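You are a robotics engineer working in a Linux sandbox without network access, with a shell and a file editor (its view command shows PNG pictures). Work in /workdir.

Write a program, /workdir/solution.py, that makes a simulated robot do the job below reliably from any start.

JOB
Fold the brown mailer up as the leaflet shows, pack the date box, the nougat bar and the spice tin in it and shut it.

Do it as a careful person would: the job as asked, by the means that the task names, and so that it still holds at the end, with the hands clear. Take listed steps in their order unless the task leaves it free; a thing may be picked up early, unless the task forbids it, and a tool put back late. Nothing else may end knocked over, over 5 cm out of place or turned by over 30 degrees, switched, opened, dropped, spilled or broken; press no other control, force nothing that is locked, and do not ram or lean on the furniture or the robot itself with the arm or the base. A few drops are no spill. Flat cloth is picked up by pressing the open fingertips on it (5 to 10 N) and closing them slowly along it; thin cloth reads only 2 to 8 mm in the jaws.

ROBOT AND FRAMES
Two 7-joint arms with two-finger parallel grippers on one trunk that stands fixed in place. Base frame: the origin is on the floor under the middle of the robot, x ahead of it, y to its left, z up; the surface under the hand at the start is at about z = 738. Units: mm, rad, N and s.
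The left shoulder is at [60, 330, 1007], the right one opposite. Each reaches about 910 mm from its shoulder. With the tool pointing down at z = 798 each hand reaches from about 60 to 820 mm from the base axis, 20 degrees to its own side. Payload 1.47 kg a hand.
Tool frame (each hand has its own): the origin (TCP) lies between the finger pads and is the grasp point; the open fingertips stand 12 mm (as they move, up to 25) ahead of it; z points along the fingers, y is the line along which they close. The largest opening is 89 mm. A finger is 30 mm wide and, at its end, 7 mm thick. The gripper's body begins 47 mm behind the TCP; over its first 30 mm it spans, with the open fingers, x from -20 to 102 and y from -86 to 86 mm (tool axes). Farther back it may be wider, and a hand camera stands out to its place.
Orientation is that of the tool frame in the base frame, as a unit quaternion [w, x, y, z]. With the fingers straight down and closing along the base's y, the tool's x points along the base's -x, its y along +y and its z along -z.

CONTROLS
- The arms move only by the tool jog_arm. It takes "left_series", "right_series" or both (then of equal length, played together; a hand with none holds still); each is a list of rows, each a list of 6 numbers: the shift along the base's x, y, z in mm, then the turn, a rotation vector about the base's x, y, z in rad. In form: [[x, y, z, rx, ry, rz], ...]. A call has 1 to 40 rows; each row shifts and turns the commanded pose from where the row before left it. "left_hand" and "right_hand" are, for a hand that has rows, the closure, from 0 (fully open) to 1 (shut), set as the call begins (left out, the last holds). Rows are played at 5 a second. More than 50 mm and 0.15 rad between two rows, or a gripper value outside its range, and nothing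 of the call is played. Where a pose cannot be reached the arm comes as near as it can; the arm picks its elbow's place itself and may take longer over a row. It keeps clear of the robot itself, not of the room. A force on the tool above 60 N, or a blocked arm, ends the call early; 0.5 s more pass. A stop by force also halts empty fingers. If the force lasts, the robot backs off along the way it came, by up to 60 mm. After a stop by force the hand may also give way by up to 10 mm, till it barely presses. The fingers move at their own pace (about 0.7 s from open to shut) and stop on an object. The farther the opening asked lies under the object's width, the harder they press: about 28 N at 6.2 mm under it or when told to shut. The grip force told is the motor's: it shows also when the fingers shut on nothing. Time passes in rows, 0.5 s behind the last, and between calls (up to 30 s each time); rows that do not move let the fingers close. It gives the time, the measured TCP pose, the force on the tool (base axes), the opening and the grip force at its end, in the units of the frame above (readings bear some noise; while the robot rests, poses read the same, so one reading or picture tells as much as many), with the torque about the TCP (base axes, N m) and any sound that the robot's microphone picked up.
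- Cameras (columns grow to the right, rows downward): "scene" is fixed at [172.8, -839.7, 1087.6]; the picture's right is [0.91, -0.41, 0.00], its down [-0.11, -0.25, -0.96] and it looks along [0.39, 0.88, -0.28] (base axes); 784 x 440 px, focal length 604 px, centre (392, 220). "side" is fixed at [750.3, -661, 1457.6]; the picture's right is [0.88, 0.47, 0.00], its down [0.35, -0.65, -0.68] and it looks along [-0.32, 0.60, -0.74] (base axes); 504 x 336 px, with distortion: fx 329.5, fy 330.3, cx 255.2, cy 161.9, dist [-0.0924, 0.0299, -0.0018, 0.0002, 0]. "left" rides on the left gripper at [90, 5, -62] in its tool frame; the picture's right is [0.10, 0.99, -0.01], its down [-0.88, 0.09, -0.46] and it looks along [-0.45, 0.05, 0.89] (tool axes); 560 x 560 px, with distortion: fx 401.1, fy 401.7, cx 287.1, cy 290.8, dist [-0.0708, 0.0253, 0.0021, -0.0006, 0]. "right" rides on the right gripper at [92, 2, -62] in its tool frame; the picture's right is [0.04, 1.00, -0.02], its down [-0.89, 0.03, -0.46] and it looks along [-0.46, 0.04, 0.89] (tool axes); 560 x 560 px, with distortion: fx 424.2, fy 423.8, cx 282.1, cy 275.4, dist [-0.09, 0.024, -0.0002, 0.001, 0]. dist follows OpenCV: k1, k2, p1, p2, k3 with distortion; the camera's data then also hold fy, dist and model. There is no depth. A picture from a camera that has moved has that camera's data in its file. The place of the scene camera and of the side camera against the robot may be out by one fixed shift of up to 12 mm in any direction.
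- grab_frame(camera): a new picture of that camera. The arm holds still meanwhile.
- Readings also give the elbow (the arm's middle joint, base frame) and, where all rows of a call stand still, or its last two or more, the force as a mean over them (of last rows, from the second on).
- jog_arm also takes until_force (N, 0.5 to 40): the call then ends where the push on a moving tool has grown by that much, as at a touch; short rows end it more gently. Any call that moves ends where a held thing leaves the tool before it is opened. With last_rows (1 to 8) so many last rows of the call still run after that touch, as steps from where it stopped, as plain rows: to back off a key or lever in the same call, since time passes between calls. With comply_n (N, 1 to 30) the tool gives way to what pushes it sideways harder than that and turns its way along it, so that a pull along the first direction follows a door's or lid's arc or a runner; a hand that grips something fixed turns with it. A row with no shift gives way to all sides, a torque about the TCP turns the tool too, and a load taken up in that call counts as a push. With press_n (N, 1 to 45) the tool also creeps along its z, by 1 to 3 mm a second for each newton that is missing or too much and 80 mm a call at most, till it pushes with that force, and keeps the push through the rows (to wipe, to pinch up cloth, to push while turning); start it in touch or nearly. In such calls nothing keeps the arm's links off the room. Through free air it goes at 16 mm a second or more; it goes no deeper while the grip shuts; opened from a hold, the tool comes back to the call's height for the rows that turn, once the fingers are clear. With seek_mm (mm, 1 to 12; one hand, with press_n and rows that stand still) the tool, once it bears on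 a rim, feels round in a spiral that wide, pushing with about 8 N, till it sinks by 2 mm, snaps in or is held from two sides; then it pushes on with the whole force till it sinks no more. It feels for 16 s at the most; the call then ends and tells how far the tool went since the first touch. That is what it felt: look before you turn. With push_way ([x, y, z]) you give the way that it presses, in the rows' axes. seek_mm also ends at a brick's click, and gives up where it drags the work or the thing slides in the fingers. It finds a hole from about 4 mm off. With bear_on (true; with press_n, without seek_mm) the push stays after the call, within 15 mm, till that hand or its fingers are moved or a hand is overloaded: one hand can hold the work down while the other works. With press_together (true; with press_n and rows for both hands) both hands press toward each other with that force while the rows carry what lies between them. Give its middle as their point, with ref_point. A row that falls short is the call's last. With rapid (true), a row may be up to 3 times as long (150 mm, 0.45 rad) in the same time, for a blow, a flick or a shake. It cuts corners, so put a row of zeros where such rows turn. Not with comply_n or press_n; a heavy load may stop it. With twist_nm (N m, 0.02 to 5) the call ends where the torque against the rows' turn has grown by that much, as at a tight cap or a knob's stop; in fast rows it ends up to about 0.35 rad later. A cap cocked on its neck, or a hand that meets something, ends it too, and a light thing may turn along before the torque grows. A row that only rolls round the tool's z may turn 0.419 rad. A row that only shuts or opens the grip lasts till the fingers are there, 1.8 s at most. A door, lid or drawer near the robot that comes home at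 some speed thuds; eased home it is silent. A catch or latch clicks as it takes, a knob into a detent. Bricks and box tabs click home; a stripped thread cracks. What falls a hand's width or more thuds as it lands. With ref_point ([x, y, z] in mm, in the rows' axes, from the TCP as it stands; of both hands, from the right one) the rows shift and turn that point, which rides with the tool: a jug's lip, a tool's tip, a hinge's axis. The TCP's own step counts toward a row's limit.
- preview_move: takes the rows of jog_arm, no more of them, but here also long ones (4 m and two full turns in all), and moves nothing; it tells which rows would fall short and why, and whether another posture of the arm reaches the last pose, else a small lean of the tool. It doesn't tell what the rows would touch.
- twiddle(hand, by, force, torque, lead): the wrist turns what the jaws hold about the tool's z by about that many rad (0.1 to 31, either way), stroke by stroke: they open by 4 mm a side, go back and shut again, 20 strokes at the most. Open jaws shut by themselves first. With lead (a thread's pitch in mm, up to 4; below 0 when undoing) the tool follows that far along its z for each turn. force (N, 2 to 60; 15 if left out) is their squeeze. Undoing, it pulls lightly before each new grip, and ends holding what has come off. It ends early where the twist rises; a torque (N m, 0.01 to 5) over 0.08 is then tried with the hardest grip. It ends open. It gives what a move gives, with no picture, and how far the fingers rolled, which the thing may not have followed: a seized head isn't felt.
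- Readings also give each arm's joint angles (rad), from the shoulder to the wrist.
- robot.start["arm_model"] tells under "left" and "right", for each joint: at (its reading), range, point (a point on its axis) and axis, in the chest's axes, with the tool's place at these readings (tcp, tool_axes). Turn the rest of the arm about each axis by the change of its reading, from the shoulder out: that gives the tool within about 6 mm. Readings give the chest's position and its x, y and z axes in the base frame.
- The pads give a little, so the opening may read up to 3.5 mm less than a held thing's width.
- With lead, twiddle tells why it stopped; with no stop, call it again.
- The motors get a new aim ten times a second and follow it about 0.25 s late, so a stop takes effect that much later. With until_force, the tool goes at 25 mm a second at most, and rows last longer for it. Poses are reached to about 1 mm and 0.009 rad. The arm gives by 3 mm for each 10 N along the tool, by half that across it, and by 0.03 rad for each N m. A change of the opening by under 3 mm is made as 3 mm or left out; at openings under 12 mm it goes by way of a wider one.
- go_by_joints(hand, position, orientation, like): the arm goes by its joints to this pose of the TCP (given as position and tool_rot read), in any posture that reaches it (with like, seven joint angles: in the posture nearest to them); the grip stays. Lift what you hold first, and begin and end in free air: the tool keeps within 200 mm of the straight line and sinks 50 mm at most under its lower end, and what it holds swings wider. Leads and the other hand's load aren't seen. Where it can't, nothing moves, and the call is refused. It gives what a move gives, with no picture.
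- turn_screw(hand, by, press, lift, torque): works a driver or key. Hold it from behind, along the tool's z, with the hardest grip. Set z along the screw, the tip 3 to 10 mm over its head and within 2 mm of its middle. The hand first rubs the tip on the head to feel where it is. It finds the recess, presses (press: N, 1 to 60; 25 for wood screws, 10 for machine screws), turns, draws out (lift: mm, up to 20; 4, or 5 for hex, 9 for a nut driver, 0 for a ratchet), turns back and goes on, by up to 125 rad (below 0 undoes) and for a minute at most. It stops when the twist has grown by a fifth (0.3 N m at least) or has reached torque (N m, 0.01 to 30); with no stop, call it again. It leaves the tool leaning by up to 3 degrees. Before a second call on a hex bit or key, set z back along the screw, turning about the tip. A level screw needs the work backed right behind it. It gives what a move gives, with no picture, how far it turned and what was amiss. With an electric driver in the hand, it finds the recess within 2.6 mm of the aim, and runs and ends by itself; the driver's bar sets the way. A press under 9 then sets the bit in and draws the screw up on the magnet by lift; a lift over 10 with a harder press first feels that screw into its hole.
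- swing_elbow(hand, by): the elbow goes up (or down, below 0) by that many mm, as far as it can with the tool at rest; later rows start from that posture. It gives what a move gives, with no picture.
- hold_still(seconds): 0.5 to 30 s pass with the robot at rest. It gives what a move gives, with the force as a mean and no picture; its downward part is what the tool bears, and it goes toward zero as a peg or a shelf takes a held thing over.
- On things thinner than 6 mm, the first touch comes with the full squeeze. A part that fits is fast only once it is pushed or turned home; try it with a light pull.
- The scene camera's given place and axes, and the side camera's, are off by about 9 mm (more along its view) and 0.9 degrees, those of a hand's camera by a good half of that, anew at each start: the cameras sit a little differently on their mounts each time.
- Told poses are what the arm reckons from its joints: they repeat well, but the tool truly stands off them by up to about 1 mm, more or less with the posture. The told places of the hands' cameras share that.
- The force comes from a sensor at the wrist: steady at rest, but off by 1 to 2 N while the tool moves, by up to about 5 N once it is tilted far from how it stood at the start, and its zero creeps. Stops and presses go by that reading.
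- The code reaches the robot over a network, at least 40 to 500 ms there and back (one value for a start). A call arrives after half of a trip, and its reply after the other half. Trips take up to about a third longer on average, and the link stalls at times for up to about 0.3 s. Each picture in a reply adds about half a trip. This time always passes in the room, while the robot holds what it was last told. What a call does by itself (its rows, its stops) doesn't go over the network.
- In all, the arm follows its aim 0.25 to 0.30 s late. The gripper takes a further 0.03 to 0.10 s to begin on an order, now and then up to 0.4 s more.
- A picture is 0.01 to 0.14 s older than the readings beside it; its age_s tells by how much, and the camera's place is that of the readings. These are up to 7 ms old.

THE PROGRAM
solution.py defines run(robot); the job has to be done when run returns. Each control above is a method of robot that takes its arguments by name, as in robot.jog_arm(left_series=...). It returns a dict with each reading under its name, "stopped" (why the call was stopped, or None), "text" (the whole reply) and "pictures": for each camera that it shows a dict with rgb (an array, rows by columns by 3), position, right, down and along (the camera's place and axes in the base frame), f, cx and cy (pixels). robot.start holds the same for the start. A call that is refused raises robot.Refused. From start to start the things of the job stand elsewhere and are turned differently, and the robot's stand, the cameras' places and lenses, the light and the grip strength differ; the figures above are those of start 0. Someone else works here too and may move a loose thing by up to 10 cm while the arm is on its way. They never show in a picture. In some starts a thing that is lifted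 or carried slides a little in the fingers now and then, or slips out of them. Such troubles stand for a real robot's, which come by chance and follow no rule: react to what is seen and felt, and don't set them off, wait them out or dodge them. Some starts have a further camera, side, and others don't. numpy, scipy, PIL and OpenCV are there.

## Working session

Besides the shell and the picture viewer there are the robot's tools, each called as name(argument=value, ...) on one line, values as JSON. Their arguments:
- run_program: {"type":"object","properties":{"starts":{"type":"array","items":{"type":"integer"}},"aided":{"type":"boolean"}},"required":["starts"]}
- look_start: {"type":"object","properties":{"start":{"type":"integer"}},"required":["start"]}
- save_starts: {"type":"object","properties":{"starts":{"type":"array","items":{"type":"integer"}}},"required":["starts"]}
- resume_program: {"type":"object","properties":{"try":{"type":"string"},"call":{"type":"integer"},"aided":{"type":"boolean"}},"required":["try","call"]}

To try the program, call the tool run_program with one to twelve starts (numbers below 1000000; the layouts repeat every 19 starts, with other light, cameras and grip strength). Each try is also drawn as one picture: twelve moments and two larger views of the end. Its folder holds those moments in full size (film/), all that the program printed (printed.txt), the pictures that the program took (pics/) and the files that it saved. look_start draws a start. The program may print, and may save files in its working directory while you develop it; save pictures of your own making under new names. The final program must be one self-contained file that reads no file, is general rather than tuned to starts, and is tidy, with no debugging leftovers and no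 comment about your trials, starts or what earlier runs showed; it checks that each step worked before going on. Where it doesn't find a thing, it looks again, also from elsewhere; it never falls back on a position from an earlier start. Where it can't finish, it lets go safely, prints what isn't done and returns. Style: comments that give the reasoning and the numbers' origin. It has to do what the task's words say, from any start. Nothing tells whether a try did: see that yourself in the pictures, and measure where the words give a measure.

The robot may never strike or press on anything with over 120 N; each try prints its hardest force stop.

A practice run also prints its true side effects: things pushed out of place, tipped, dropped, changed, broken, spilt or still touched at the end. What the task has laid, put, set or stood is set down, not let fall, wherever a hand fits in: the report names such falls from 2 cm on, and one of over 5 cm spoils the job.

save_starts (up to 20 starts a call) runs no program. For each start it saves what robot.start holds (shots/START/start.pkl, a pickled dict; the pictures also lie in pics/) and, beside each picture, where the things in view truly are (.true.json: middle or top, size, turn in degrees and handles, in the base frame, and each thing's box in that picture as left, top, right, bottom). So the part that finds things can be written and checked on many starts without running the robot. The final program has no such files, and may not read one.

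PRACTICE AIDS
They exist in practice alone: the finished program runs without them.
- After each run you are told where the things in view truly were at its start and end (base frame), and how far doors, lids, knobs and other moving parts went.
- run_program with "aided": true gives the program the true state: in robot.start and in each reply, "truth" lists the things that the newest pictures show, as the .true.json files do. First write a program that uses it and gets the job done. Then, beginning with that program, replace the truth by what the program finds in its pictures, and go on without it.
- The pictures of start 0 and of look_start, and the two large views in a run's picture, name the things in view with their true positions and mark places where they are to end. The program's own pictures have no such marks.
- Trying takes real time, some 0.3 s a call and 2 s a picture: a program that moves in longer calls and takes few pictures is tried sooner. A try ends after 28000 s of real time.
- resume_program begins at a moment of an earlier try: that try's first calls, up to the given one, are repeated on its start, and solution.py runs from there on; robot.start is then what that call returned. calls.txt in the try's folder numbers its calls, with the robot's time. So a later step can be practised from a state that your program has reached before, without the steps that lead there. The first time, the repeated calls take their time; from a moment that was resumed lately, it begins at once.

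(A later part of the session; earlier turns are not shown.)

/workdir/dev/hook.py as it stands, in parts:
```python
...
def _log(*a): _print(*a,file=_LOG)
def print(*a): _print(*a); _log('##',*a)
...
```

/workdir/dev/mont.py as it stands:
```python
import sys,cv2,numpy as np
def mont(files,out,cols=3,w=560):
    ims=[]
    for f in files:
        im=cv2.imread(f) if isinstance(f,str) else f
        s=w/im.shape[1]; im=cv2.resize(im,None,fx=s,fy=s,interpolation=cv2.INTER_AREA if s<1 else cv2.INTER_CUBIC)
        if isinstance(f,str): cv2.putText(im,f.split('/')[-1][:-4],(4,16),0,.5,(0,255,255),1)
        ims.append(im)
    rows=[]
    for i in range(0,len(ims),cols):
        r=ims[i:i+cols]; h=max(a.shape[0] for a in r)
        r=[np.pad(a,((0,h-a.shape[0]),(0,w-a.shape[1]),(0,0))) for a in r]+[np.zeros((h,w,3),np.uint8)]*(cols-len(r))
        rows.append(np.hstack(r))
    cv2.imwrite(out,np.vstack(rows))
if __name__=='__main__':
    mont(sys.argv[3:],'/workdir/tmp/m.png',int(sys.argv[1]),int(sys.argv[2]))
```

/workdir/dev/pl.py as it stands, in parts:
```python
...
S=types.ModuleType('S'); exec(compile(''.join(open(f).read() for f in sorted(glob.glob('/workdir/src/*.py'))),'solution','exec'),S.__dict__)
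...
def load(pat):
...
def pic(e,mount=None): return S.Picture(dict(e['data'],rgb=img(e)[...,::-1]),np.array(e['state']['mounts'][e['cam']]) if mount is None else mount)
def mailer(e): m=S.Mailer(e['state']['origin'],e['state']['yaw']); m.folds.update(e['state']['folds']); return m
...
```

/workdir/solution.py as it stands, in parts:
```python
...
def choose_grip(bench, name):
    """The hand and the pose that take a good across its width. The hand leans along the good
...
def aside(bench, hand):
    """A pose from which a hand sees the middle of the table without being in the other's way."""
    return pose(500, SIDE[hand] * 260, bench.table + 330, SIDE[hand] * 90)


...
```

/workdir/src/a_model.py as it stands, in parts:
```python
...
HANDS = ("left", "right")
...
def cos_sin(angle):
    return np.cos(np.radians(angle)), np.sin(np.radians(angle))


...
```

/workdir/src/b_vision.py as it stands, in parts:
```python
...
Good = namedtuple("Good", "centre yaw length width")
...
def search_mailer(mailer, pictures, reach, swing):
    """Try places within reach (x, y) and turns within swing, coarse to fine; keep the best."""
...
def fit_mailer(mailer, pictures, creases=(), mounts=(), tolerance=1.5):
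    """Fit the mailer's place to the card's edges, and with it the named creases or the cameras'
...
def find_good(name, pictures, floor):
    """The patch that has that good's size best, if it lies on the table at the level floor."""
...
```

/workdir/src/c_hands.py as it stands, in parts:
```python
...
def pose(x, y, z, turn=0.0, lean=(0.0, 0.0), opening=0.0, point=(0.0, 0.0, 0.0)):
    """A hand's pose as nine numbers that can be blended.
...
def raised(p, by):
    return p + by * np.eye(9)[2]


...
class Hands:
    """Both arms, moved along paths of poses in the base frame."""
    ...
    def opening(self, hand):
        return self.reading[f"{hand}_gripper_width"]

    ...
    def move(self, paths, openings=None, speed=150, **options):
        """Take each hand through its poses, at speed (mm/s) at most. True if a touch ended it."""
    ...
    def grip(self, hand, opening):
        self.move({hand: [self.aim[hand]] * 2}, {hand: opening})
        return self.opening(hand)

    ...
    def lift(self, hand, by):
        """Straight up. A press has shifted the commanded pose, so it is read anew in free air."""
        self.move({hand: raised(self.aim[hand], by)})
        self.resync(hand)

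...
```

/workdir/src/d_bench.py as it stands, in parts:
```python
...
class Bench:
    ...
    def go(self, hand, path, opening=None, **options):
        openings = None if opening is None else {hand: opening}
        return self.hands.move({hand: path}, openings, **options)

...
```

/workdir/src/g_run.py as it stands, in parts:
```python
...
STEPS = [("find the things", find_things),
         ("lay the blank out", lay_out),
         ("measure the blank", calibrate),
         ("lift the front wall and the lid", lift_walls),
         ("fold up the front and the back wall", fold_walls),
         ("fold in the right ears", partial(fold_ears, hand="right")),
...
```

run_program(starts=[0,19,18,2], aided=true)

```text
start 0: the program ran to its end; ended at 108 s after 72 calls; force stops 0; side effects: parcel dates broken; picture: runs/033_start0/film.png
truly, at the start (base frame, mm): brown mailer middle [526.0, -83.0, 740.0], turned 13.0 degrees; date box middle [646.0, 200.0, 747.0], turned -87.0 degrees; brown mailer inside top [525.0, -79.0, 741.0], turned 13.0 degrees; nougat bar middle [544.0, -395.0, 747.0], turned -104.0 degrees; spice tin middle [423.0, -280.0, 748.0], turned 29.0 degrees; brown mailer tuck flap middle [470.0, 160.0, 740.0], turned to -0.0 degrees (shut 90.0, open 0.0); brown mailer lid middle [488.0, 82.0, 740.0], turned to -0.0 degrees (shut 90.0, open 0.0); brown mailer left lid wing middle [390.0, 60.0, 740.0], turned to 0.0 degrees (shut 90.0, open 0.0); brown mailer back wall middle [507.0, 0.0, 740.0], turned to -0.0 degrees (shut 90.0, open 0.0); brown mailer right lid wing middle [586.0, 105.0, 740.0], turned to 0.0 degrees (shut 90.0, open 0.0); brown mailer left back ear middle [398.0, -26.0, 740.0], turned to 0.0 degrees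 (shut 90.0, open 0.0); brown mailer right back ear middle [617.0, 24.0, 740.0], turned to 0.0 degrees (shut 90.0, open 0.0); brown mailer left outer wall middle [409.0, -110.0, 740.0], turned to -0.0 degrees (shut 90.0, open 0.0); brown mailer left front ear middle [436.0, -190.0, 740.0], turned to -0.0 degrees (shut 90.0, open 0.0); brown mailer left wall top middle [378.0, -117.0, 740.0], turned to -0.0 degrees (shut 90.0, open 0.0); brown mailer right outer wall middle [643.0, -56.0, 740.0], turned to -0.0 degrees (shut 90.0, open 0.0)
truly, at the end (base frame, mm): brown mailer middle [527.0, -83.0, 740.0], turned 13.0 degrees; date box middle [647.0, 199.0, 747.0], turned -87.0 degrees; brown mailer inside top [526.0, -79.0, 741.0], turned 13.0 degrees; nougat bar middle [544.0, -395.0, 747.0], turned -104.0 degrees; spice tin middle [423.0, -272.0, 748.0], turned 34.0 degrees; brown mailer right lid wing middle [587.0, 106.0, 740.0], turned to 0.0 degrees (shut 90.0, open 0.0); brown mailer right back ear middle [617.0, 25.0, 740.0], turned to 0.0 degrees (shut 90.0, open 0.0); brown mailer tuck flap middle [471.0, 161.0, 740.0], turned to -0.0 degrees (shut 90.0, open 0.0); brown mailer lid middle [489.0, 83.0, 740.0], turned to 0.0 degrees (shut 90.0, open 0.0); brown mailer back wall middle [508.0, 1.0, 740.0], turned to -0.0 degrees (shut 90.0, open 0.0); brown mailer right inner wall middle [706.0, -41.0, 740.0], turned to -0.0 degrees (shut 90.0, open 0.0); brown mailer right wall top middle [675.0, -48.0, 740.0], turned to -0.0 degrees (shut 90.0, open 0.0); brown mailer right outer wall middle [644.0, -56.0, 740.0], turned to 0.0 degrees (shut 90.0, open 0.0); brown mailer left lid wing middle [390.0, 61.0, 740.0], turned to 0.0 degrees (shut 90.0, open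 0.0); brown mailer left back ear middle [398.0, -26.0, 740.0], turned to 0.0 degrees (shut 90.0, open 0.0); brown mailer right front ear middle [655.0, -139.0, 740.0], turned to 0.0 degrees (shut 90.0, open 0.0)
truly, parts that move: brown mailer tuck flap turns from 90 (shut) to 0 (open) degrees: -0 at the start, -0 to -0 on the way, -0 at the end; brown mailer lid turns from 90 (shut) to 0 (open) degrees: -0 at the start, -0 to -0 on the way, 0 at the end; brown mailer left lid wing turns from 90 (shut) to 0 (open) degrees: 0 at the start, 0 to 0 on the way, 0 at the end; brown mailer back wall turns from 90 (shut) to 0 (open) degrees: -0 at the start, -0 to -0 on the way, -0 at the end; brown mailer right lid wing turns from 90 (shut) to 0 (open) degrees: 0 at the start, 0 to 0 on the way, 0 at the end; brown mailer left back ear turns from 90 (shut) to 0 (open) degrees: 0 at the start, 0 to 0 on the way, 0 at the end; brown mailer right back ear turns from 90 (shut) to 0 (open) degrees: 0 at the start, 0 to 0 on the way, 0 at the end; brown mailer left outer wall turns from 90 (shut) to 0 (open) degrees: -0 at the start, -0 to -0 on the way, 0 at the end
The mailer is folded, packed and shut.

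start 19: the program ran to its end; ended at 109 s after 59 calls; force stops 0; side effects: parcel dates broken; picture: runs/033_start19/film.png
truly, at the start (base frame, mm): brown mailer middle [526.0, -83.0, 740.0], turned 13.0 degrees; date box middle [646.0, 200.0, 747.0], turned -87.0 degrees; brown mailer inside top [525.0, -79.0, 741.0], turned 13.0 degrees; nougat bar middle [544.0, -395.0, 747.0], turned -104.0 degrees; spice tin middle [423.0, -280.0, 748.0], turned 29.0 degrees; brown mailer left front ear middle [436.0, -190.0, 740.0], turned to -0.0 degrees (shut 90.0, open 0.0); brown mailer lid middle [488.0, 82.0, 740.0], turned to -0.0 degrees (shut 90.0, open 0.0); brown mailer left lid wing middle [390.0, 60.0, 740.0], turned to 0.0 degrees (shut 90.0, open 0.0); brown mailer back wall middle [507.0, 0.0, 740.0], turned to -0.0 degrees (shut 90.0, open 0.0); brown mailer tuck flap middle [470.0, 160.0, 740.0], turned to -0.0 degrees (shut 90.0, open 0.0); brown mailer front wall middle [545.0, -166.0, 740.0], turned to 0.0 degrees (shut 90.0, open 0.0); brown mailer left back ear middle [398.0, -26.0, 740.0], turned to 0.0 degrees (shut 90.0, open 0.0); brown mailer right lid wing middle [586.0, 105.0, 740.0], turned to 0.0 degrees (shut 90.0, open 0.0); brown mailer left outer wall middle [409.0, -110.0, 740.0], turned to -0.0 degrees (shut 90.0, open 0.0); brown mailer left wall top middle [378.0, -117.0, 740.0], turned to -0.0 degrees (shut 90.0, open 0.0); brown mailer left inner wall middle [347.0, -124.0, 740.0], turned to 0.0 degrees (shut 90.0, open 0.0)
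truly, at the end (base frame, mm): brown mailer middle [526.0, -83.0, 740.0], turned 13.0 degrees; date box middle [646.0, 200.0, 747.0], turned -87.0 degrees; brown mailer inside top [525.0, -79.0, 741.0], turned 13.0 degrees; nougat bar middle [544.0, -395.0, 747.0], turned -104.0 degrees; spice tin middle [423.0, -279.0, 748.0], turned 32.0 degrees; brown mailer right lid wing middle [586.0, 105.0, 740.0], turned to 0.0 degrees (shut 90.0, open 0.0); brown mailer right back ear middle [617.0, 24.0, 740.0], turned to 0.0 degrees (shut 90.0, open 0.0); brown mailer tuck flap middle [470.0, 160.0, 740.0], turned to -0.0 degrees (shut 90.0, open 0.0); brown mailer lid middle [488.0, 82.0, 740.0], turned to 0.0 degrees (shut 90.0, open 0.0); brown mailer back wall middle [507.0, 0.0, 740.0], turned to -0.0 degrees (shut 90.0, open 0.0); brown mailer right inner wall middle [706.0, -42.0, 740.0], turned to -0.0 degrees (shut 90.0, open 0.0); brown mailer right wall top middle [675.0, -49.0, 740.0], turned to -0.0 degrees (shut 90.0, open 0.0); brown mailer right outer wall middle [643.0, -56.0, 740.0], turned to -0.0 degrees (shut 90.0, open 0.0); brown mailer left lid wing middle [390.0, 60.0, 740.0], turned to 0.0 degrees (shut 90.0, open 0.0); brown mailer left back ear middle [398.0, -26.0, 740.0], turned to 0.0 degrees (shut 90.0, open 0.0); brown mailer right front ear middle [654.0, -140.0, 740.0], turned to -0.0 degrees (shut 90.0, open 0.0)
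truly, parts that move: brown mailer left front ear turns from 90 (shut) to 0 (open) degrees: -0 at the start, -0 to -0 on the way, -0 at the end; brown mailer lid turns from 90 (shut) to 0 (open) degrees: -0 at the start, -0 to -0 on the way, 0 at the end; brown mailer left lid wing turns from 90 (shut) to 0 (open) degrees: 0 at the start, 0 to 0 on the way, 0 at the end; brown mailer back wall turns from 90 (shut) to 0 (open) degrees: -0 at the start, -0 to -0 on the way, -0 at the end; brown mailer tuck flap turns from 90 (shut) to 0 (open) degrees: -0 at the start, -0 to -0 on the way, -0 at the end; brown mailer front wall turns from 90 (shut) to 0 (open) degrees: 0 at the start, 0 to 0 on the way, -0 at the end; brown mailer left back ear turns from 90 (shut) to 0 (open) degrees: 0 at the start, 0 to 0 on the way, 0 at the end; brown mailer right lid wing turns from 90 (shut) to 0 (open) degrees: 0 at the start, 0 to 0 on the way, 0 at the end
The mailer is folded, packed and shut.

start 18: the program ran to its end; ended at 183 s after 125 calls; force stops 0; side effects: none; picture: runs/033_start18/film.png
truly, at the start (base frame, mm): brown mailer middle [476.0, -28.0, 750.0], turned -84.0 degrees; date box middle [698.0, 354.0, 758.0], turned -34.0 degrees; brown mailer inside top [480.0, -28.0, 752.0], turned -84.0 degrees; nougat bar middle [491.0, -304.0, 757.0], turned -77.0 degrees; spice tin middle [816.0, -224.0, 757.0], turned -133.0 degrees; brown mailer left inner wall middle [456.0, 155.0, 750.0], turned to 0.0 degrees (shut 90.0, open 0.0); brown mailer left wall top middle [460.0, 123.0, 750.0], turned to 0.0 degrees (shut 90.0, open 0.0); brown mailer left outer wall middle [463.0, 91.0, 750.0], turned to -0.0 degrees (shut 90.0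, open 0.0); brown mailer left front ear middle [380.0, 74.0, 750.0], turned to -0.0 degrees (shut 90.0, open 0.0); brown mailer right front ear middle [405.0, -149.0, 750.0], turned to -0.0 degrees (shut 90.0, open 0.0); brown mailer right inner wall middle [497.0, -211.0, 750.0], turned to 0.0 degrees (shut 90.0, open 0.0); brown mailer right wall top middle [493.0, -179.0, 750.0], turned to 0.0 degrees (shut 90.0, open 0.0); brown mailer right outer wall middle [490.0, -147.0, 750.0], turned to -0.0 degrees (shut 90.0, open 0.0); brown mailer left back ear middle [548.0, 93.0, 750.0], turned to 0.0 degrees (shut 90.0, open 0.0); brown mailer front wall middle [392.0, -37.0, 750.0], turned to 0.0 degrees (shut 90.0, open 0.0); brown mailer right back ear middle [573.0, -130.0, 750.0], turned to 0.0 degrees (shut 90.0, open 0.0)
truly, at the end (base frame, mm): brown mailer middle [477.0, -28.0, 750.0], turned -84.0 degrees; date box middle [699.0, 354.0, 758.0], turned -34.0 degrees; brown mailer inside top [481.0, -27.0, 752.0], turned -84.0 degrees; nougat bar middle [491.0, -304.0, 757.0], turned -77.0 degrees; spice tin middle [816.0, -224.0, 757.0], turned -133.0 degrees; mailer leaflet middle [917.0, 159.0, 881.0], turned -85.0 degrees; brown mailer left lid wing middle [635.0, 92.0, 750.0], turned to 0.0 degrees (shut 90.0, open 0.0); brown mailer left back ear middle [548.0, 93.0, 750.0], turned to 0.0 degrees (shut 90.0, open 0.0); brown mailer left inner wall middle [457.0, 155.0, 750.0], turned to -0.0 degrees (shut 90.0, open 0.0); brown mailer left wall top middle [460.0, 124.0, 750.0], turned to -0.0 degrees (shut 90.0, open 0.0); brown mailer right inner wall middle [498.0, -211.0, 750.0], turned to -0.0 degrees (shut 90.0, open 0.0); brown mailer right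 wall top middle [494.0, -179.0, 750.0], turned to -0.0 degrees (shut 90.0, open 0.0); brown mailer right outer wall middle [491.0, -147.0, 750.0], turned to 0.0 degrees (shut 90.0, open 0.0); brown mailer left outer wall middle [464.0, 92.0, 750.0], turned to 0.0 degrees (shut 90.0, open 0.0); brown mailer tuck flap middle [725.0, 0.0, 750.0], turned to -0.0 degrees (shut 90.0, open 0.0); brown mailer right front ear middle [406.0, -149.0, 750.0], turned to 0.0 degrees (shut 90.0, open 0.0)
truly, parts that move: brown mailer left inner wall turns from 90 (shut) to 0 (open) degrees: 0 at the start, 0 to 0 on the way, -0 at the end; brown mailer left wall top turns from 90 (shut) to 0 (open) degrees: 0 at the start, 0 to 0 on the way, -0 at the end; brown mailer left outer wall turns from 90 (shut) to 0 (open) degrees: -0 at the start, -0 to -0 on the way, 0 at the end; brown mailer left front ear turns from 90 (shut) to 0 (open) degrees: -0 at the start, -0 to -0 on the way, -0 at the end; brown mailer right front ear turns from 90 (shut) to 0 (open) degrees: -0 at the start, -0 to -0 on the way, 0 at the end; brown mailer right inner wall turns from 90 (shut) to 0 (open) degrees: 0 at the start, 0 to 0 on the way, -0 at the end; brown mailer right wall top turns from 90 (shut) to 0 (open) degrees: 0 at the start, 0 to 0 on the way, -0 at the end; brown mailer right outer wall turns from 90 (shut) to 0 (open) degrees: -0 at the start, -0 to -0 on the way, 0 at the end
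The mailer is folded, packed and shut.

start 2: the program ran to its end; ended at 175 s after 124 calls; force stops 0; side effects: none; picture: runs/033_start2/film.png
truly, at the start (base frame, mm): brown mailer middle [453.0, -156.0, 736.0], turned -68.0 degrees; date box middle [678.0, -286.0, 744.0], turned -138.0 degrees; brown mailer inside top [457.0, -155.0, 738.0], turned -68.0 degrees; nougat bar middle [700.0, 283.0, 743.0], turned 36.0 degrees; spice tin middle [420.0, -398.0, 744.0], turned 11.0 degrees; brown mailer right front ear middle [418.0, -292.0, 736.0], turned to -0.0 degrees (shut 90.0, open 0.0); brown mailer right wall top middle [511.0, -297.0, 736.0], turned to 0.0 degrees (shut 90.0, open 0.0); brown mailer right inner wall middle [523.0, -327.0, 736.0], turned to 0.0 degrees (shut 90.0, open 0.0); brown mailer right outer wall middle [499.0, -267.0, 736.0], turned to -0.0 degrees (shut 90.0, open 0.0); brown mailer left inner wall middle [383.0, 14.0, 736.0], turned to 0.0 degrees (shut 90.0, open 0.0); brown mailer left wall top middle [395.0, -15.0, 736.0], turned to 0.0 degrees (shut 90.0, open 0.0); brown mailer front wall middle [374.0, -189.0, 736.0], turned to 0.0 degrees (shut 90.0, open 0.0); brown mailer left outer wall middle [407.0, -45.0, 736.0], turned to -0.0 degrees (shut 90.0, open 0.0); brown mailer left back ear middle [488.0, -20.0, 736.0], turned to 0.0 degrees (shut 90.0, open 0.0); brown mailer right back ear middle [573.0, -228.0, 736.0], turned to 0.0 degrees (shut 90.0, open 0.0); brown mailer left front ear middle [332.0, -84.0, 736.0], turned to -0.0 degrees (shut 90.0, open 0.0)
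truly, at the end (base frame, mm): brown mailer middle [453.0, -156.0, 736.0], turned -68.0 degrees; date box middle [678.0, -286.0, 744.0], turned -138.0 degrees; brown mailer inside top [457.0, -155.0, 738.0], turned -68.0 degrees; nougat bar middle [700.0, 283.0, 743.0], turned 36.0 degrees; spice tin middle [420.0, -398.0, 744.0], turned 11.0 degrees; brown mailer right lid wing middle [649.0, -185.0, 736.0], turned to 0.0 degrees (shut 90.0, open 0.0); brown mailer right back ear middle [574.0, -228.0, 736.0], turned to 0.0 degrees (shut 90.0, open 0.0); brown mailer right inner wall middle [523.0, -327.0, 736.0], turned to -0.0 degrees (shut 90.0, open 0.0); brown mailer right wall top middle [511.0, -297.0, 736.0], turned to -0.0 degrees (shut 90.0, open 0.0); brown mailer right outer wall middle [499.0, -267.0, 736.0], turned to -0.0 degrees (shut 90.0, open 0.0); brown mailer lid middle [610.0, -92.0, 736.0], turned to 0.0 degrees (shut 90.0, open 0.0); brown mailer back wall middle [532.0, -124.0, 736.0], turned to -0.0 degrees (shut 90.0, open 0.0); brown mailer tuck flap middle [684.0, -62.0, 736.0], turned to -0.0 degrees (shut 90.0, open 0.0); brown mailer right front ear middle [418.0, -292.0, 736.0], turned to -0.0 degrees (shut 90.0, open 0.0); brown mailer left lid wing middle [572.0, 2.0, 736.0], turned to 0.0 degrees (shut 90.0, open 0.0); brown mailer front wall middle [374.0, -189.0, 736.0], turned to 0.0 degrees (shut 90.0, open 0.0)
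truly, parts that move: brown mailer right front ear turns from 90 (shut) to 0 (open) degrees: -0 at the start, -0 to -0 on the way, -0 at the end; brown mailer right wall top turns from 90 (shut) to 0 (open) degrees: 0 at the start, 0 to 0 on the way, -0 at the end; brown mailer right inner wall turns from 90 (shut) to 0 (open) degrees: 0 at the start, 0 to 0 on the way, -0 at the end; brown mailer right outer wall turns from 90 (shut) to 0 (open) degrees: -0 at the start, -0 to -0 on the way, -0 at the end; brown mailer left inner wall turns from 90 (shut) to 0 (open) degrees: 0 at the start, 0 to 0 on the way, 0 at the end; brown mailer left wall top turns from 90 (shut) to 0 (open) degrees: 0 at the start, 0 to 0 on the way, 0 at the end; brown mailer front wall turns from 90 (shut) to 0 (open) degrees: 0 at the start, 0 to 0 on the way, 0 at the end; brown mailer left outer wall turns from 90 (shut) to 0 (open) degrees: -0 at the start, -0 to -0 on the way, -0 at the end
The mailer is folded, packed and shut.
```

```bash
cd /workdir; grep "^## [lr]" runs/033*/log.txt | sed 's/runs.033_//;s/.log.txt//'
```

```text
start0:## right spice tin 50.0:1.6 49.7:0.6 49.4:0.8 49.1:1.8 48.8:2.5 48.5:3.5 48.2:26.8 47.9:18.0 47.6:17.4 47.3:17.2 47.0:17.7 46.7:17.5
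start0:## left date box 45.6:0.9 45.4:0.9 45.2:0.5 45.0:1.0 44.8:1.0 44.6:1.4 44.4:1.8 44.2:2.3 44.0:3.1 43.8:2.7 43.6:1.9 43.4 CRACK
start18:## right spice tin 51.0:1.5 50.7:0.5 50.4:0.6 50.1:0.1 49.8:2.4 49.5:2.6 49.2:3.2 48.9:27.2 48.6:17.7 48.3:16.4 48.0:17.3 47.7:17.7
start18:## left date box 45.6:1.9 45.4:0.6 45.2:0.3 45.0:1.4 44.8:2.6 44.6:3.4 44.4:2.9 44.2:2.8 44.0:2.5 43.8:4.1 43.6:2.9 43.4:5.6 43.2:5.6 43.0:5.5 42.8:5.0 42.6:5.4 42.4:5.8 42.2:7.3 42.0:7.9 41.8:7.3 41.6:8.1 41.4:8.4 41.2:10.9 41.0:11.2 40.8:10.9 40.6:11.0 40.4:12.8 40.2:13.5 40.0:14.1 39.8:14.0 39.6:14.2 39.4:14.5 39.2:14.4 39.0:14.4 38.8:14.5 38.6:14.6 38.4:15.5 38.2:15.6 38.0:14.1
start19:## right spice tin 50.0:1.7 49.7:0.7 49.4:0.0 49.1:1.1 48.8:2.0 48.5:2.9 48.2:26.8 47.9:17.3 47.6:17.6 47.3:17.8 47.0:17.7 46.7:16.3
start19:## left date box 45.6:1.3 45.4:0.8 45.2:1.0 45.0:0.9 44.8:1.8 44.6 CRACK
start2:## right spice tin 54.0:0.0 53.7:0.0 53.4:0.1 53.1:0.1 52.8:0.1 52.5:0.1 52.2:1.0 51.9:0.5 51.6:2.0 51.3:3.2 51.0:27.6 50.7:18.4
start2:## right date box 45.6:2.7 45.4:1.1 45.2:2.3 45.0:2.5 44.8:2.4 44.6:2.8 44.4:3.0 44.2:2.6 44.0:2.6 43.8:5.1 43.6:5.1 43.4:5.5 43.2:5.8 43.0:5.5 42.8:5.5 42.6:5.5 42.4:7.3 42.2:8.1 42.0:7.5 41.8:8.1 41.6:8.4 41.4:10.8 41.2:11.8 41.0:11.0 40.8:11.7 40.6:11.5 40.4:11.5 40.2:14.3 40.0:14.2 39.8:14.6 39.6:15.1 39.4:15.1 39.2:14.8 39.0:14.5 38.8:15.1 38.6:15.5 38.4:15.6 38.2:15.5 38.0:15.1
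```

```bash
cd /workdir; for s in 18 2 0 19; do echo $s $(grep "^ " runs/033_start$s/log.txt | tail -78 | awk 'NR%2==0' | grep -o "w[0-9.]*/[0-9]*" | tr '\n' ' '); done; tail -9 runs/033_start0/log.txt | cut -c1-170; tail -8 runs/033_start19/log.txt | cut -c1-170; tail -8 runs/033_start18/log.txt | cut -c1-100 | head -3
```

```text
18 w46.0/1 w46.0/0 w45.6/1 w45.6/3 w45.6/3 w45.6/3 w45.6/3 w45.6/2 w45.2/4 w45.2/3 w45.2/6 w45.2/6 w45.2/6 w45.2/5 w45.2/5 w45.2/6 w44.8/7 w44.8/8 w44.8/7 w44.8/8 w44.8/8 w44.4/11 w44.4/11 w44.4/11 w44.4/11 w44.4/13 w44.4/14 w44.4/14 w44.4/14 w44.4/14 w44.4/14 w44.4/14 w44.4/14 w44.4/14 w44.4/15 w44.4/16 w44.4/16 w43.2/14 w60.8/0
2 w46.1/1 w45.4/2 w45.4/2 w45.4/2 w45.4/3 w45.4/3 w45.4/3 w45.4/3 w45.4/5 w45.4/5 w45.4/6 w45.4/6 w45.4/6 w45.4/6 w45.4/6 w45.1/7 w45.1/8 w45.1/8 w45.1/8 w45.1/8 w45.1/11 w45.1/12 w45.1/11 w45.1/12 w45.1/12 w45.1/12 w44.8/14 w44.8/14 w44.8/15 w44.8/15 w44.8/15 w44.8/15 w44.8/14 w44.8/15 w44.8/16 w44.8/16 w44.8/16 w44.8/15 w61.4/0
0 w88.7/0 w88.7/0 w88.7/0 w88.7/0 w88.7/0 w69.9/0 w51.9/0 w52.5/0 w52.8/0 w52.8/0 w52.5/0 w52.5/0 w52.5/0 w51.6/0 w50.8/0 w50.8/0 w50.5/0 w50.5/0 w65.2/0 w88.7/0 w65.2/0 w48.1/0 w45.5/1 w45.5/1 w46.1/0 w45.5/1 w45.5/1 w45.2/1 w45.2/2 w44.7/2 w44.7/3 w44.7/3 w44.4/1 w47.6/0 w44.7/0 w60.9/0
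19 w88.8/0 w88.8/0 w88.8/0 w88.8/0 w88.8/0 w70.0/0 w52.0/0 w52.4/0 w52.8/0 w52.8/0 w52.4/0 w52.4/0 w52.4/0 w51.6/0 w50.4/0 w50.4/0 w50.4/0 w49.6/0 w65.5/0 w88.8/0 w65.5/0 w48.0/0 w45.6/1 w45.6/1 w46.0/1 w45.6/1 w45.1/2 w44.4/0 w61.6/0
 67 _play:1580 t102 L[175.2 247.2 7.4]F[0 -0 -1]w44.4/2 
 68 _play:1580 t103 L[175.4 247.2 8.2]F[0 -0 0]w47.6/0 
 69 _play:1580 t104 L[175.4 247.3 7.7]F[0 -0 0]w44.7/0 heard: crack | stopped in row 2 (left hand): the held thing left the tool
 70 _play:1580 t106 L[175.3 247.3 7.5]F[0 -0 0]w44.7/0 
## left date box 45.6:0.9 45.4:0.9 45.2:0.5 45.0:1.0 44.8:1.0 44.6:1.4 44.4:1.8 44.2:2.3 44.0:3.1 43.8:2.7 43.6:1.9 43.4 CRACK
 71 _play:1580 t107 L[174.8 246.3 10.6]F[-0 -0 0]w60.9/0 
 72 _play:1580 t108 L[174.8 246.9 110.6]F[-0 -0 0]w60.9/0 
## The mailer is folded, packed and shut.
## end t108 real 87 cpu 3
 55 _play:1580 t101 L[182.1 246.7 8.4]F[-0 0 0]w48.0/0 
 56 _play:1580 t103 L[181.8 246.9 7.6]F[0 0 0]w44.4/0 heard: crack | stopped in row 2 (left hand): the held thing left the tool
 57 _play:1580 t105 L[182.9 245.4 7.6]F[-0 0 -0]w44.4/0 
## left date box 45.6:1.3 45.4:0.8 45.2:1.0 45.0:0.9 44.8:1.8 44.6 CRACK
 58 _play:1580 t106 L[182.9 245.4 10.6]F[-0 0 0]w61.6/0 
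 59 _play:1580 t109 L[182.8 245.3 110.8]F[-0 0 -0]w61.6/0 
## The mailer is folded, packed and shut.
## end t109 real 83 cpu 3
 121 _play:1580 t176 L[-349.5 262.5 8.0]F[0 1 2]w44.4/16 
 122 _play:1580 t178 L[-349.7 261.4 8.2]F[-1 1 2]w44.8/10 
 123 _play:1580 t179 L[-349.3 262.7 7.9]F[0 0 4]w43.2/14 
```

```bash
cd /workdir; cat > tmp/x.py <<'E'
def _exp(bench):
    H=bench.hands
    for name in ('spice tin','nougat bar','date box'):
        t=_P.T[name]; w=t['size'][1]
        bench.goods[name]=Good(np.array(t['centre'][:2]),t['yaw'],*t['size'][:2])
        H.move({hand: aside(bench, hand) for hand in HANDS}, speed=220)
        hand,p=choose_grip(bench,name)
        bench.go(hand,[raised(p,90),raised(p,60),p],w+20)
        H.grip(hand,w+1.5); o=[]
        if name!='date box':
            for z in (14,12,10,6,2):
                H.grip(hand,w+4); bench.go(hand,raised(p,z-8)); H.grip(hand,w-3.5); o.append('z%d:%.1f/%.1f'%(z,H.opening(hand),H.reading[hand+'_finger_force']))
        else:
          for z in ((13,10,2) if hand=='left' else (13,6,2)):
            H.grip(hand,w+4); bench.go(hand,raised(p,z-8)); o.append('| z%d'%z)
            for c,b in [(c,3.2) for c in np.arange(45,41.9,-.5)]+[(44,8),(43,8),(43,20)]:
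                H.grip(hand,c+b); H.grip(hand,c); f=H.reading[hand+'_finger_force']
                if _CR: o.append('%.1f CRACK'%c); break
                o.append('%.1f:%.1f/%.1f'%(c,H.opening(hand),f))
            if _CR: break
        _log('##',hand,name,t['size'],*o)
        H.grip(hand,w+15); H.lift(hand,100)
_CR=[]; _pl=Hands.play
def _play(s,*a):
    r=_pl(s,*a)
    if 'crack' in s.reading['text']: _CR.append(1)
    return r
Hands.play=_play
STEPS[1]=('exp',_exp)
E
dev/mk last=1 tries=1 extra=tmp/x.py
```

```text
(no output)
```

run_program(starts=[0,2], aided=true)

```text
start 0: the program ran to its end; ended at 115 s after 71 calls; force stops 0; side effects: parcel dates broken; picture: runs/034_start0/film.png
truly, at the start (base frame, mm): brown mailer middle [526.0, -83.0, 740.0], turned 13.0 degrees; date box middle [646.0, 200.0, 747.0], turned -87.0 degrees; brown mailer inside top [525.0, -79.0, 741.0], turned 13.0 degrees; nougat bar middle [544.0, -395.0, 747.0], turned -104.0 degrees; spice tin middle [423.0, -280.0, 748.0], turned 29.0 degrees; brown mailer tuck flap middle [470.0, 160.0, 740.0], turned to -0.0 degrees (shut 90.0, open 0.0); brown mailer lid middle [488.0, 82.0, 740.0], turned to -0.0 degrees (shut 90.0, open 0.0); brown mailer left lid wing middle [390.0, 60.0, 740.0], turned to 0.0 degrees (shut 90.0, open 0.0); brown mailer back wall middle [507.0, 0.0, 740.0], turned to -0.0 degrees (shut 90.0, open 0.0); brown mailer right lid wing middle [586.0, 105.0, 740.0], turned to 0.0 degrees (shut 90.0, open 0.0); brown mailer left back ear middle [398.0, -26.0, 740.0], turned to 0.0 degrees (shut 90.0, open 0.0); brown mailer right back ear middle [617.0, 24.0, 740.0], turned to 0.0 degrees (shut 90.0, open 0.0); brown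 mailer left outer wall middle [409.0, -110.0, 740.0], turned to -0.0 degrees (shut 90.0, open 0.0); brown mailer left front ear middle [436.0, -190.0, 740.0], turned to -0.0 degrees (shut 90.0, open 0.0); brown mailer left wall top middle [378.0, -117.0, 740.0], turned to -0.0 degrees (shut 90.0, open 0.0); brown mailer right outer wall middle [643.0, -56.0, 740.0], turned to -0.0 degrees (shut 90.0, open 0.0)
truly, at the end (base frame, mm): brown mailer middle [527.0, -83.0, 740.0], turned 13.0 degrees; date box middle [646.0, 199.0, 747.0], turned -87.0 degrees; brown mailer inside top [526.0, -79.0, 741.0], turned 13.0 degrees; nougat bar middle [544.0, -395.0, 747.0], turned -104.0 degrees; spice tin middle [422.0, -280.0, 748.0], turned 30.0 degrees; brown mailer right lid wing middle [587.0, 106.0, 740.0], turned to 0.0 degrees (shut 90.0, open 0.0); brown mailer right back ear middle [617.0, 24.0, 740.0], turned to 0.0 degrees (shut 90.0, open 0.0); brown mailer tuck flap middle [471.0, 160.0, 740.0], turned to -0.0 degrees (shut 90.0, open 0.0); brown mailer lid middle [489.0, 82.0, 740.0], turned to 0.0 degrees (shut 90.0, open 0.0); brown mailer back wall middle [507.0, 1.0, 740.0], turned to -0.0 degrees (shut 90.0, open 0.0); brown mailer right inner wall middle [706.0, -42.0, 740.0], turned to -0.0 degrees (shut 90.0, open 0.0); brown mailer right wall top middle [675.0, -49.0, 740.0], turned to -0.0 degrees (shut 90.0, open 0.0); brown mailer right outer wall middle [644.0, -56.0, 740.0], turned to 0.0 degrees (shut 90.0, open 0.0); brown mailer left lid wing middle [390.0, 61.0, 740.0], turned to 0.0 degrees (shut 90.0, open 0.0); brown mailer left back ear middle [398.0, -26.0, 740.0], turned to 0.0 degrees (shut 90.0, open 0.0); brown mailer left front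 ear middle [436.0, -190.0, 740.0], turned to 0.0 degrees (shut 90.0, open 0.0)
truly, parts that move: brown mailer tuck flap turns from 90 (shut) to 0 (open) degrees: -0 at the start, -0 to -0 on the way, -0 at the end; brown mailer lid turns from 90 (shut) to 0 (open) degrees: -0 at the start, -0 to -0 on the way, 0 at the end; brown mailer left lid wing turns from 90 (shut) to 0 (open) degrees: 0 at the start, 0 to 0 on the way, 0 at the end; brown mailer back wall turns from 90 (shut) to 0 (open) degrees: -0 at the start, -0 to -0 on the way, -0 at the end; brown mailer right lid wing turns from 90 (shut) to 0 (open) degrees: 0 at the start, 0 to 0 on the way, 0 at the end; brown mailer left back ear turns from 90 (shut) to 0 (open) degrees: 0 at the start, 0 to 0 on the way, 0 at the end; brown mailer right back ear turns from 90 (shut) to 0 (open) degrees: 0 at the start, 0 to 0 on the way, 0 at the end; brown mailer left outer wall turns from 90 (shut) to 0 (open) degrees: -0 at the start, -0 to -0 on the way, 0 at the end
The mailer is folded, packed and shut.

start 2: the program ran to its end; ended at 180 s after 123 calls; force stops 0; side effects: none; picture: runs/034_start2/film.png
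truly, at the start (base frame, mm): brown mailer middle [453.0, -156.0, 736.0], turned -68.0 degrees; date box middle [678.0, -286.0, 744.0], turned -138.0 degrees; brown mailer inside top [457.0, -155.0, 738.0], turned -68.0 degrees; nougat bar middle [700.0, 283.0, 743.0], turned 36.0 degrees; spice tin middle [420.0, -398.0, 744.0], turned 11.0 degrees; brown mailer right front ear middle [418.0, -292.0, 736.0], turned to -0.0 degrees (shut 90.0, open 0.0); brown mailer right wall top middle [511.0, -297.0, 736.0], turned to 0.0 degrees (shut 90.0, open 0.0); brown mailer right inner wall middle [523.0, -327.0, 736.0], turned to 0.0 degrees (shut 90.0, open 0.0); brown mailer right outer wall middle [499.0, -267.0, 736.0], turned to -0.0 degrees (shut 90.0, open 0.0); brown mailer left inner wall middle [383.0, 14.0, 736.0], turned to 0.0 degrees (shut 90.0, open 0.0); brown mailer left wall top middle [395.0, -15.0, 736.0], turned to 0.0 degrees (shut 90.0, open 0.0); brown mailer front wall middle [374.0, -189.0, 736.0], turned to 0.0 degrees (shut 90.0, open 0.0); brown mailer left outer wall middle [407.0, -45.0, 736.0], turned to -0.0 degrees (shut 90.0, open 0.0); brown mailer left back ear middle [488.0, -20.0, 736.0], turned to 0.0 degrees (shut 90.0, open 0.0); brown mailer right back ear middle [573.0, -228.0, 736.0], turned to 0.0 degrees (shut 90.0, open 0.0); brown mailer left front ear middle [332.0, -84.0, 736.0], turned to -0.0 degrees (shut 90.0, open 0.0)
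truly, at the end (base frame, mm): brown mailer middle [453.0, -156.0, 736.0], turned -68.0 degrees; date box middle [679.0, -286.0, 744.0], turned -138.0 degrees; brown mailer inside top [457.0, -155.0, 738.0], turned -68.0 degrees; nougat bar middle [701.0, 281.0, 743.0], turned 35.0 degrees; spice tin middle [420.0, -398.0, 744.0], turned 11.0 degrees; brown mailer right lid wing middle [649.0, -185.0, 736.0], turned to 0.0 degrees (shut 90.0, open 0.0); brown mailer right back ear middle [573.0, -228.0, 736.0], turned to 0.0 degrees (shut 90.0, open 0.0); brown mailer right inner wall middle [523.0, -327.0, 736.0], turned to -0.0 degrees (shut 90.0, open 0.0); brown mailer right wall top middle [511.0, -297.0, 736.0], turned to -0.0 degrees (shut 90.0, open 0.0); brown mailer right outer wall middle [499.0, -267.0, 736.0], turned to -0.0 degrees (shut 90.0, open 0.0); brown mailer lid middle [610.0, -92.0, 736.0], turned to 0.0 degrees (shut 90.0, open 0.0); brown mailer back wall middle [532.0, -124.0, 736.0], turned to -0.0 degrees (shut 90.0, open 0.0); brown mailer tuck flap middle [684.0, -62.0, 736.0], turned to -0.0 degrees (shut 90.0, open 0.0); brown mailer right front ear middle [418.0, -292.0, 736.0], turned to -0.0 degrees (shut 90.0, open 0.0); brown mailer left lid wing middle [572.0, 2.0, 736.0], turned to 0.0 degrees (shut 90.0, open 0.0); brown mailer front wall middle [374.0, -189.0, 736.0], turned to 0.0 degrees (shut 90.0, open 0.0)
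truly, parts that move: brown mailer right front ear turns from 90 (shut) to 0 (open) degrees: -0 at the start, -0 to -0 on the way, -0 at the end; brown mailer right wall top turns from 90 (shut) to 0 (open) degrees: 0 at the start, 0 to 0 on the way, -0 at the end; brown mailer right inner wall turns from 90 (shut) to 0 (open) degrees: 0 at the start, 0 to 0 on the way, -0 at the end; brown mailer right outer wall turns from 90 (shut) to 0 (open) degrees: -0 at the start, -0 to -0 on the way, -0 at the end; brown mailer left inner wall turns from 90 (shut) to 0 (open) degrees: 0 at the start, 0 to 0 on the way, 0 at the end; brown mailer left wall top turns from 90 (shut) to 0 (open) degrees: 0 at the start, 0 to 0 on the way, 0 at the end; brown mailer front wall turns from 90 (shut) to 0 (open) degrees: 0 at the start, 0 to 0 on the way, 0 at the end; brown mailer left outer wall turns from 90 (shut) to 0 (open) degrees: -0 at the start, -0 to -0 on the way, -0 at the end
The mailer is folded, packed and shut.
```

```bash
cd /workdir; grep "^## [lr]" runs/034*/log.txt | sed 's/runs.034_//;s/.log.txt//'
```

```text
start0:## right spice tin [50.0, 50.0, 18.0] z14:49.9/17.5 z12:49.9/17.7 z10:49.9/18.1 z6:49.6/17.8 z2:49.6/17.8
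start0:## right nougat bar [90.0, 30.0, 18.0] z14:29.6/11.0 z12:29.6/10.5 z10:29.6/10.3 z6:29.6/10.2 z2:29.6/10.6
start0:## left date box [115.0, 46.0, 18.0] | z13 45.0:45.5/1.2 44.5:45.2/1.9 44.0:45.2/2.2 43.5:44.4/2.5 43.0 CRACK
start2:## right spice tin [54.0, 54.0, 19.0] z14:52.5/18.0 z12:52.5/18.5 z10:52.5/17.8 z6:52.5/17.7 z2:52.5/18.2
start2:## left nougat bar [88.0, 30.0, 17.0] z14:29.1/5.4 z12:29.1/5.5 z10:29.1/5.3 z6:29.1/5.5 z2:29.1/5.6
start2:## right date box [115.0, 46.0, 18.0] | z13 45.0:46.1/3.6 44.5:46.1/3.4 44.0:46.1/2.9 43.5:45.4/7.6 43.0:45.4/6.5 42.5:45.4/7.0 42.0:45.4/8.4 44.0:45.4/4.3 43.0:45.4/5.5 43.0:45.4/5.4 | z6 45.0:45.4/3.3 44.5:45.4/2.9 44.0:45.4/2.5 43.5:45.4/5.1 43.0:45.4/5.7 42.5:45.4/5.1 42.0:45.1/7.4 44.0:45.4/4.0 43.0:45.4/4.4 43.0:45.4/5.4 | z2 45.0:45.4/3.5 44.5:45.4/3.0 44.0:45.4/3.2 43.5:45.4/5.1 43.0:45.4/5.3 42.5:45.1/8.0 42.0:45.1/7.5 44.0:45.4/3.4 43.0:45.4/4.8 43.0:45.4/5.2
```

```bash
cd /workdir
cat > tmp/x.py <<'E'
def _exp(bench):
    H=bench.hands; hand='left'; c=np.array([646.,200]); z=bench.table+7
    P=lambda c,turn,lean=0,z=z:pose(*c,z+abs(lean)/8,turn,lean*np.array(cos_sin(turn)),46)
    def test(tag,p):
        o=[]; bench.go(hand,p,49,speed=60)
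        for k in (45,44.9,44.9,44.9):
            H.grip(hand,k+3.2); H.grip(hand,k); o.append('%.1f/%.1f'%(H.opening(hand),H.reading[hand+'_finger_force']))
        H.grip(hand,49); _log('##',hand,tag,*o,'CRACK'*len(_CR))
    H.move({h: aside(bench, h) for h in HANDS}, speed=220)
    p=P(c,93); bench.go(hand,[raised(p,90),raised(p,60),p],66)
    test('93',p); test('lean',P(c,93,-10)); test('off',P(c+35*np.array(cos_sin(93)),93))
    bench.go(hand,p); test('45',P(c,45)); test('0',P(c,0)); test('-45',P(c,-45))
    c=np.array([560.,330]); bench.go(hand,P((646,330),-45),speed=60); test('moved',P(c,-45))
    H.grip(hand,60); H.lift(hand,100)
    hand='right'; c=np.array([544.,-395]); p=pose(*c,z,-104,opening=30); bench.go(hand,[raised(p,90),raised(p,60),p],50)
    o=[]
    for k in (29,28.5,28,27,26):
        H.grip(hand,k+3.2); H.grip(hand,k); o.append('%.1f:%.1f/%.1f'%(k,H.opening(hand),H.reading[hand+'_finger_force']))
    _log('## right nougat',*o)
_CR=[]; _pl=Hands.play
def _play(s,*a):
    r=_pl(s,*a)
    if 'crack' in s.reading['text']: _CR.append(1)
    return r
Hands.play=_play
STEPS[1]=('exp',_exp)
E
dev/mk first=1 last=1 tries=1 run=034_start0 extra=tmp/x.py
```

```text
resume at call 12
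```

resume_program(try="034_start0", call=12)

```text
start 0: the program ran to its end; ended at 141 s after 88 calls; force stops 0; side effects: parcel nougat is still touched; picture: runs/035_start0/film.png
truly, at the start (base frame, mm): brown mailer middle [526.0, -83.0, 740.0], turned 13.0 degrees; date box middle [646.0, 200.0, 747.0], turned -87.0 degrees; brown mailer inside top [525.0, -79.0, 741.0], turned 13.0 degrees; nougat bar middle [544.0, -395.0, 747.0], turned -104.0 degrees; spice tin middle [423.0, -280.0, 748.0], turned 29.0 degrees; brown mailer tuck flap middle [470.0, 160.0, 740.0], turned to -0.0 degrees (shut 90.0, open 0.0); brown mailer lid middle [488.0, 82.0, 740.0], turned to -0.0 degrees (shut 90.0, open 0.0); brown mailer left lid wing middle [390.0, 60.0, 740.0], turned to 0.0 degrees (shut 90.0, open 0.0); brown mailer back wall middle [507.0, 0.0, 740.0], turned to -0.0 degrees (shut 90.0, open 0.0); brown mailer right lid wing middle [586.0, 105.0, 740.0], turned to 0.0 degrees (shut 90.0, open 0.0); brown mailer left back ear middle [398.0, -26.0, 740.0], turned to 0.0 degrees (shut 90.0, open 0.0); brown mailer right back ear middle [617.0, 24.0, 740.0], turned to 0.0 degrees (shut 90.0, open 0.0); brown mailer left outer wall middle [409.0, -110.0, 740.0], turned to -0.0 degrees (shut 90.0, open 0.0); brown mailer left front ear middle [436.0, -190.0, 740.0], turned to -0.0 degrees (shut 90.0, open 0.0); brown mailer left wall top middle [378.0, -117.0, 740.0], turned to -0.0 degrees (shut 90.0, open 0.0); brown mailer right outer wall middle [643.0, -56.0, 740.0], turned to -0.0 degrees (shut 90.0, open 0.0)
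truly, at the end (base frame, mm): brown mailer middle [527.0, -83.0, 740.0], turned 13.0 degrees; date box middle [650.0, 288.0, 747.0], turned 151.0 degrees; brown mailer inside top [526.0, -79.0, 741.0], turned 13.0 degrees; nougat bar middle [544.0, -395.0, 747.0], turned -104.0 degrees; spice tin middle [423.0, -280.0, 748.0], turned 29.0 degrees; brown mailer front wall middle [546.0, -166.0, 740.0], turned to 0.0 degrees (shut 90.0, open 0.0); brown mailer tuck flap middle [471.0, 160.0, 740.0], turned to -0.0 degrees (shut 90.0, open 0.0); brown mailer left front ear middle [436.0, -190.0, 740.0], turned to 0.0 degrees (shut 90.0, open 0.0); brown mailer right lid wing middle [587.0, 106.0, 740.0], turned to 0.0 degrees (shut 90.0, open 0.0); brown mailer right front ear middle [655.0, -140.0, 740.0], turned to 0.0 degrees (shut 90.0, open 0.0); brown mailer lid middle [489.0, 82.0, 740.0], turned to 0.0 degrees (shut 90.0, open 0.0); brown mailer left outer wall middle [410.0, -110.0, 740.0], turned to 0.0 degrees (shut 90.0, open 0.0); brown mailer left wall top middle [378.0, -117.0, 740.0], turned to -0.0 degrees (shut 90.0, open 0.0); brown mailer left inner wall middle [347.0, -124.0, 740.0], turned to -0.0 degrees (shut 90.0, open 0.0); brown mailer right back ear middle [617.0, 24.0, 740.0], turned to 0.0 degrees (shut 90.0, open 0.0); brown mailer left lid wing middle [390.0, 61.0, 740.0], turned to 0.0 degrees (shut 90.0, open 0.0)
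truly, parts that move: brown mailer tuck flap turns from 90 (shut) to 0 (open) degrees: -0 at the start, -0 to -0 on the way, -0 at the end; brown mailer lid turns from 90 (shut) to 0 (open) degrees: -0 at the start, -0 to -0 on the way, 0 at the end; brown mailer left lid wing turns from 90 (shut) to 0 (open) degrees: 0 at the start, 0 to 0 on the way, 0 at the end; brown mailer back wall turns from 90 (shut) to 0 (open) degrees: -0 at the start, -0 to -0 on the way, -0 at the end; brown mailer right lid wing turns from 90 (shut) to 0 (open) degrees: 0 at the start, 0 to 0 on the way, 0 at the end; brown mailer left back ear turns from 90 (shut) to 0 (open) degrees: 0 at the start, 0 to 0 on the way, 0 at the end; brown mailer right back ear turns from 90 (shut) to 0 (open) degrees: 0 at the start, 0 to 0 on the way, 0 at the end; brown mailer left outer wall turns from 90 (shut) to 0 (open) degrees: -0 at the start, -0 to -0 on the way, 0 at the end
The mailer is folded, packed and shut.
```

```bash
cd /workdir; grep -h "^## [lr]" runs/035*/log.txt
```

```text
## left 93 45.5/1.2 45.5/0.6 45.2/1.0 45.5/1.1 
## left lean 45.5/0.7 45.2/1.2 45.5/1.2 45.2/1.9 
## left off 45.5/1.0 45.2/1.4 45.5/0.5 45.2/1.4 
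## left 45 45.5/2.9 45.2/1.9 45.5/0.7 45.2/1.5 
## left 0 44.7/3.3 45.2/1.6 45.5/1.2 45.2/2.0 
## left -45 45.2/3.5 45.5/0.8 45.5/0.7 45.2/1.4 
## left moved 45.2/0.0 45.2/0.1 45.2/0.0 45.2/0.1 
## right nougat 29.0:29.9/2.2 28.5:29.9/5.3 28.0:29.9/5.5 27.0:29.6/10.4 26.0:29.6/13.8
```

```bash
cd /workdir
cat > tmp/t2.py <<'E'
import sys; sys.path.insert(0,'/workdir/dev')
from pl import *
for run in ('028_start0','028_start18'):
    L=load(run); M={h:np.zeros(6) for h in S.HANDS}; m=mailer(L[5]); ps=[pic(e,M[e['cam']]) for e in L[:4]]
    S.search_mailer(m,ps,(120,120),40); sh=S.fit_mailer(m,ps,mounts=list(M.values()))
    print(run,round(sh,2),M['left'].round(1),M['right'].round(1),m.origin.round(1),L[0]['T'].get('brown mailer',L[2]['T'].get('brown mailer'))['centre'])
    for e in L:
        if 'pick_up' in e['who']:
            for n in S.GOODS:
                g=S.find_good(n,[pic(e,M[e['cam']])],m.origin[2])
                if g and n in e['T']: t=e['T'][n]; print('  ',e['n'],n,(g.centre-t['centre'][:2]).round(1),round(g.length-t['size'][0],1),round(g.width-t['size'][1],1))
E
python tmp/t2.py
```

```text
028_start0 0.9 [-9.6  3.2 -1.7  0.6  0.1 -0.1] [  4.2  -5.8 -12.3   0.2  -0.3  -0.6] [521.3 -89.6 738.5] [526.0, -83.0, 740.0]
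   21 date box [5.4 4.6] -2.1 0.0
   23 date box [5.5 3.7] -2.6 -0.7
   42 date box [5.4 4.7] -1.7 -9.8
   44 date box [5.6 3.9] -3.0 -10.6
   54 spice tin [ 6.7 -3.7] 0.4 -1.0
   56 spice tin [ 7. -4.] -0.0 -0.6
028_start18 0.94 [ 0.2  0.5  1.3  0.   0.1 -0.1] [  0.9   4.6 -16.1  -0.5   0.1   0.3] [474.7 -28.4 748.7] [476.0, -28.0, 750.0]
   66 nougat bar [-0.5  0. ] -3.7 0.1
   68 nougat bar [-0.5 -0.1] -4.1 -0.0
   78 spice tin [-1.  -0.6] 0.2 -0.1
   80 spice tin [-2.6  8.6] -1.0 -19.5
   88 spice tin [-0.2 -0.3] 0.1 -1.0
   90 spice tin [-0.3 -0.2] -0.5 -0.7
```

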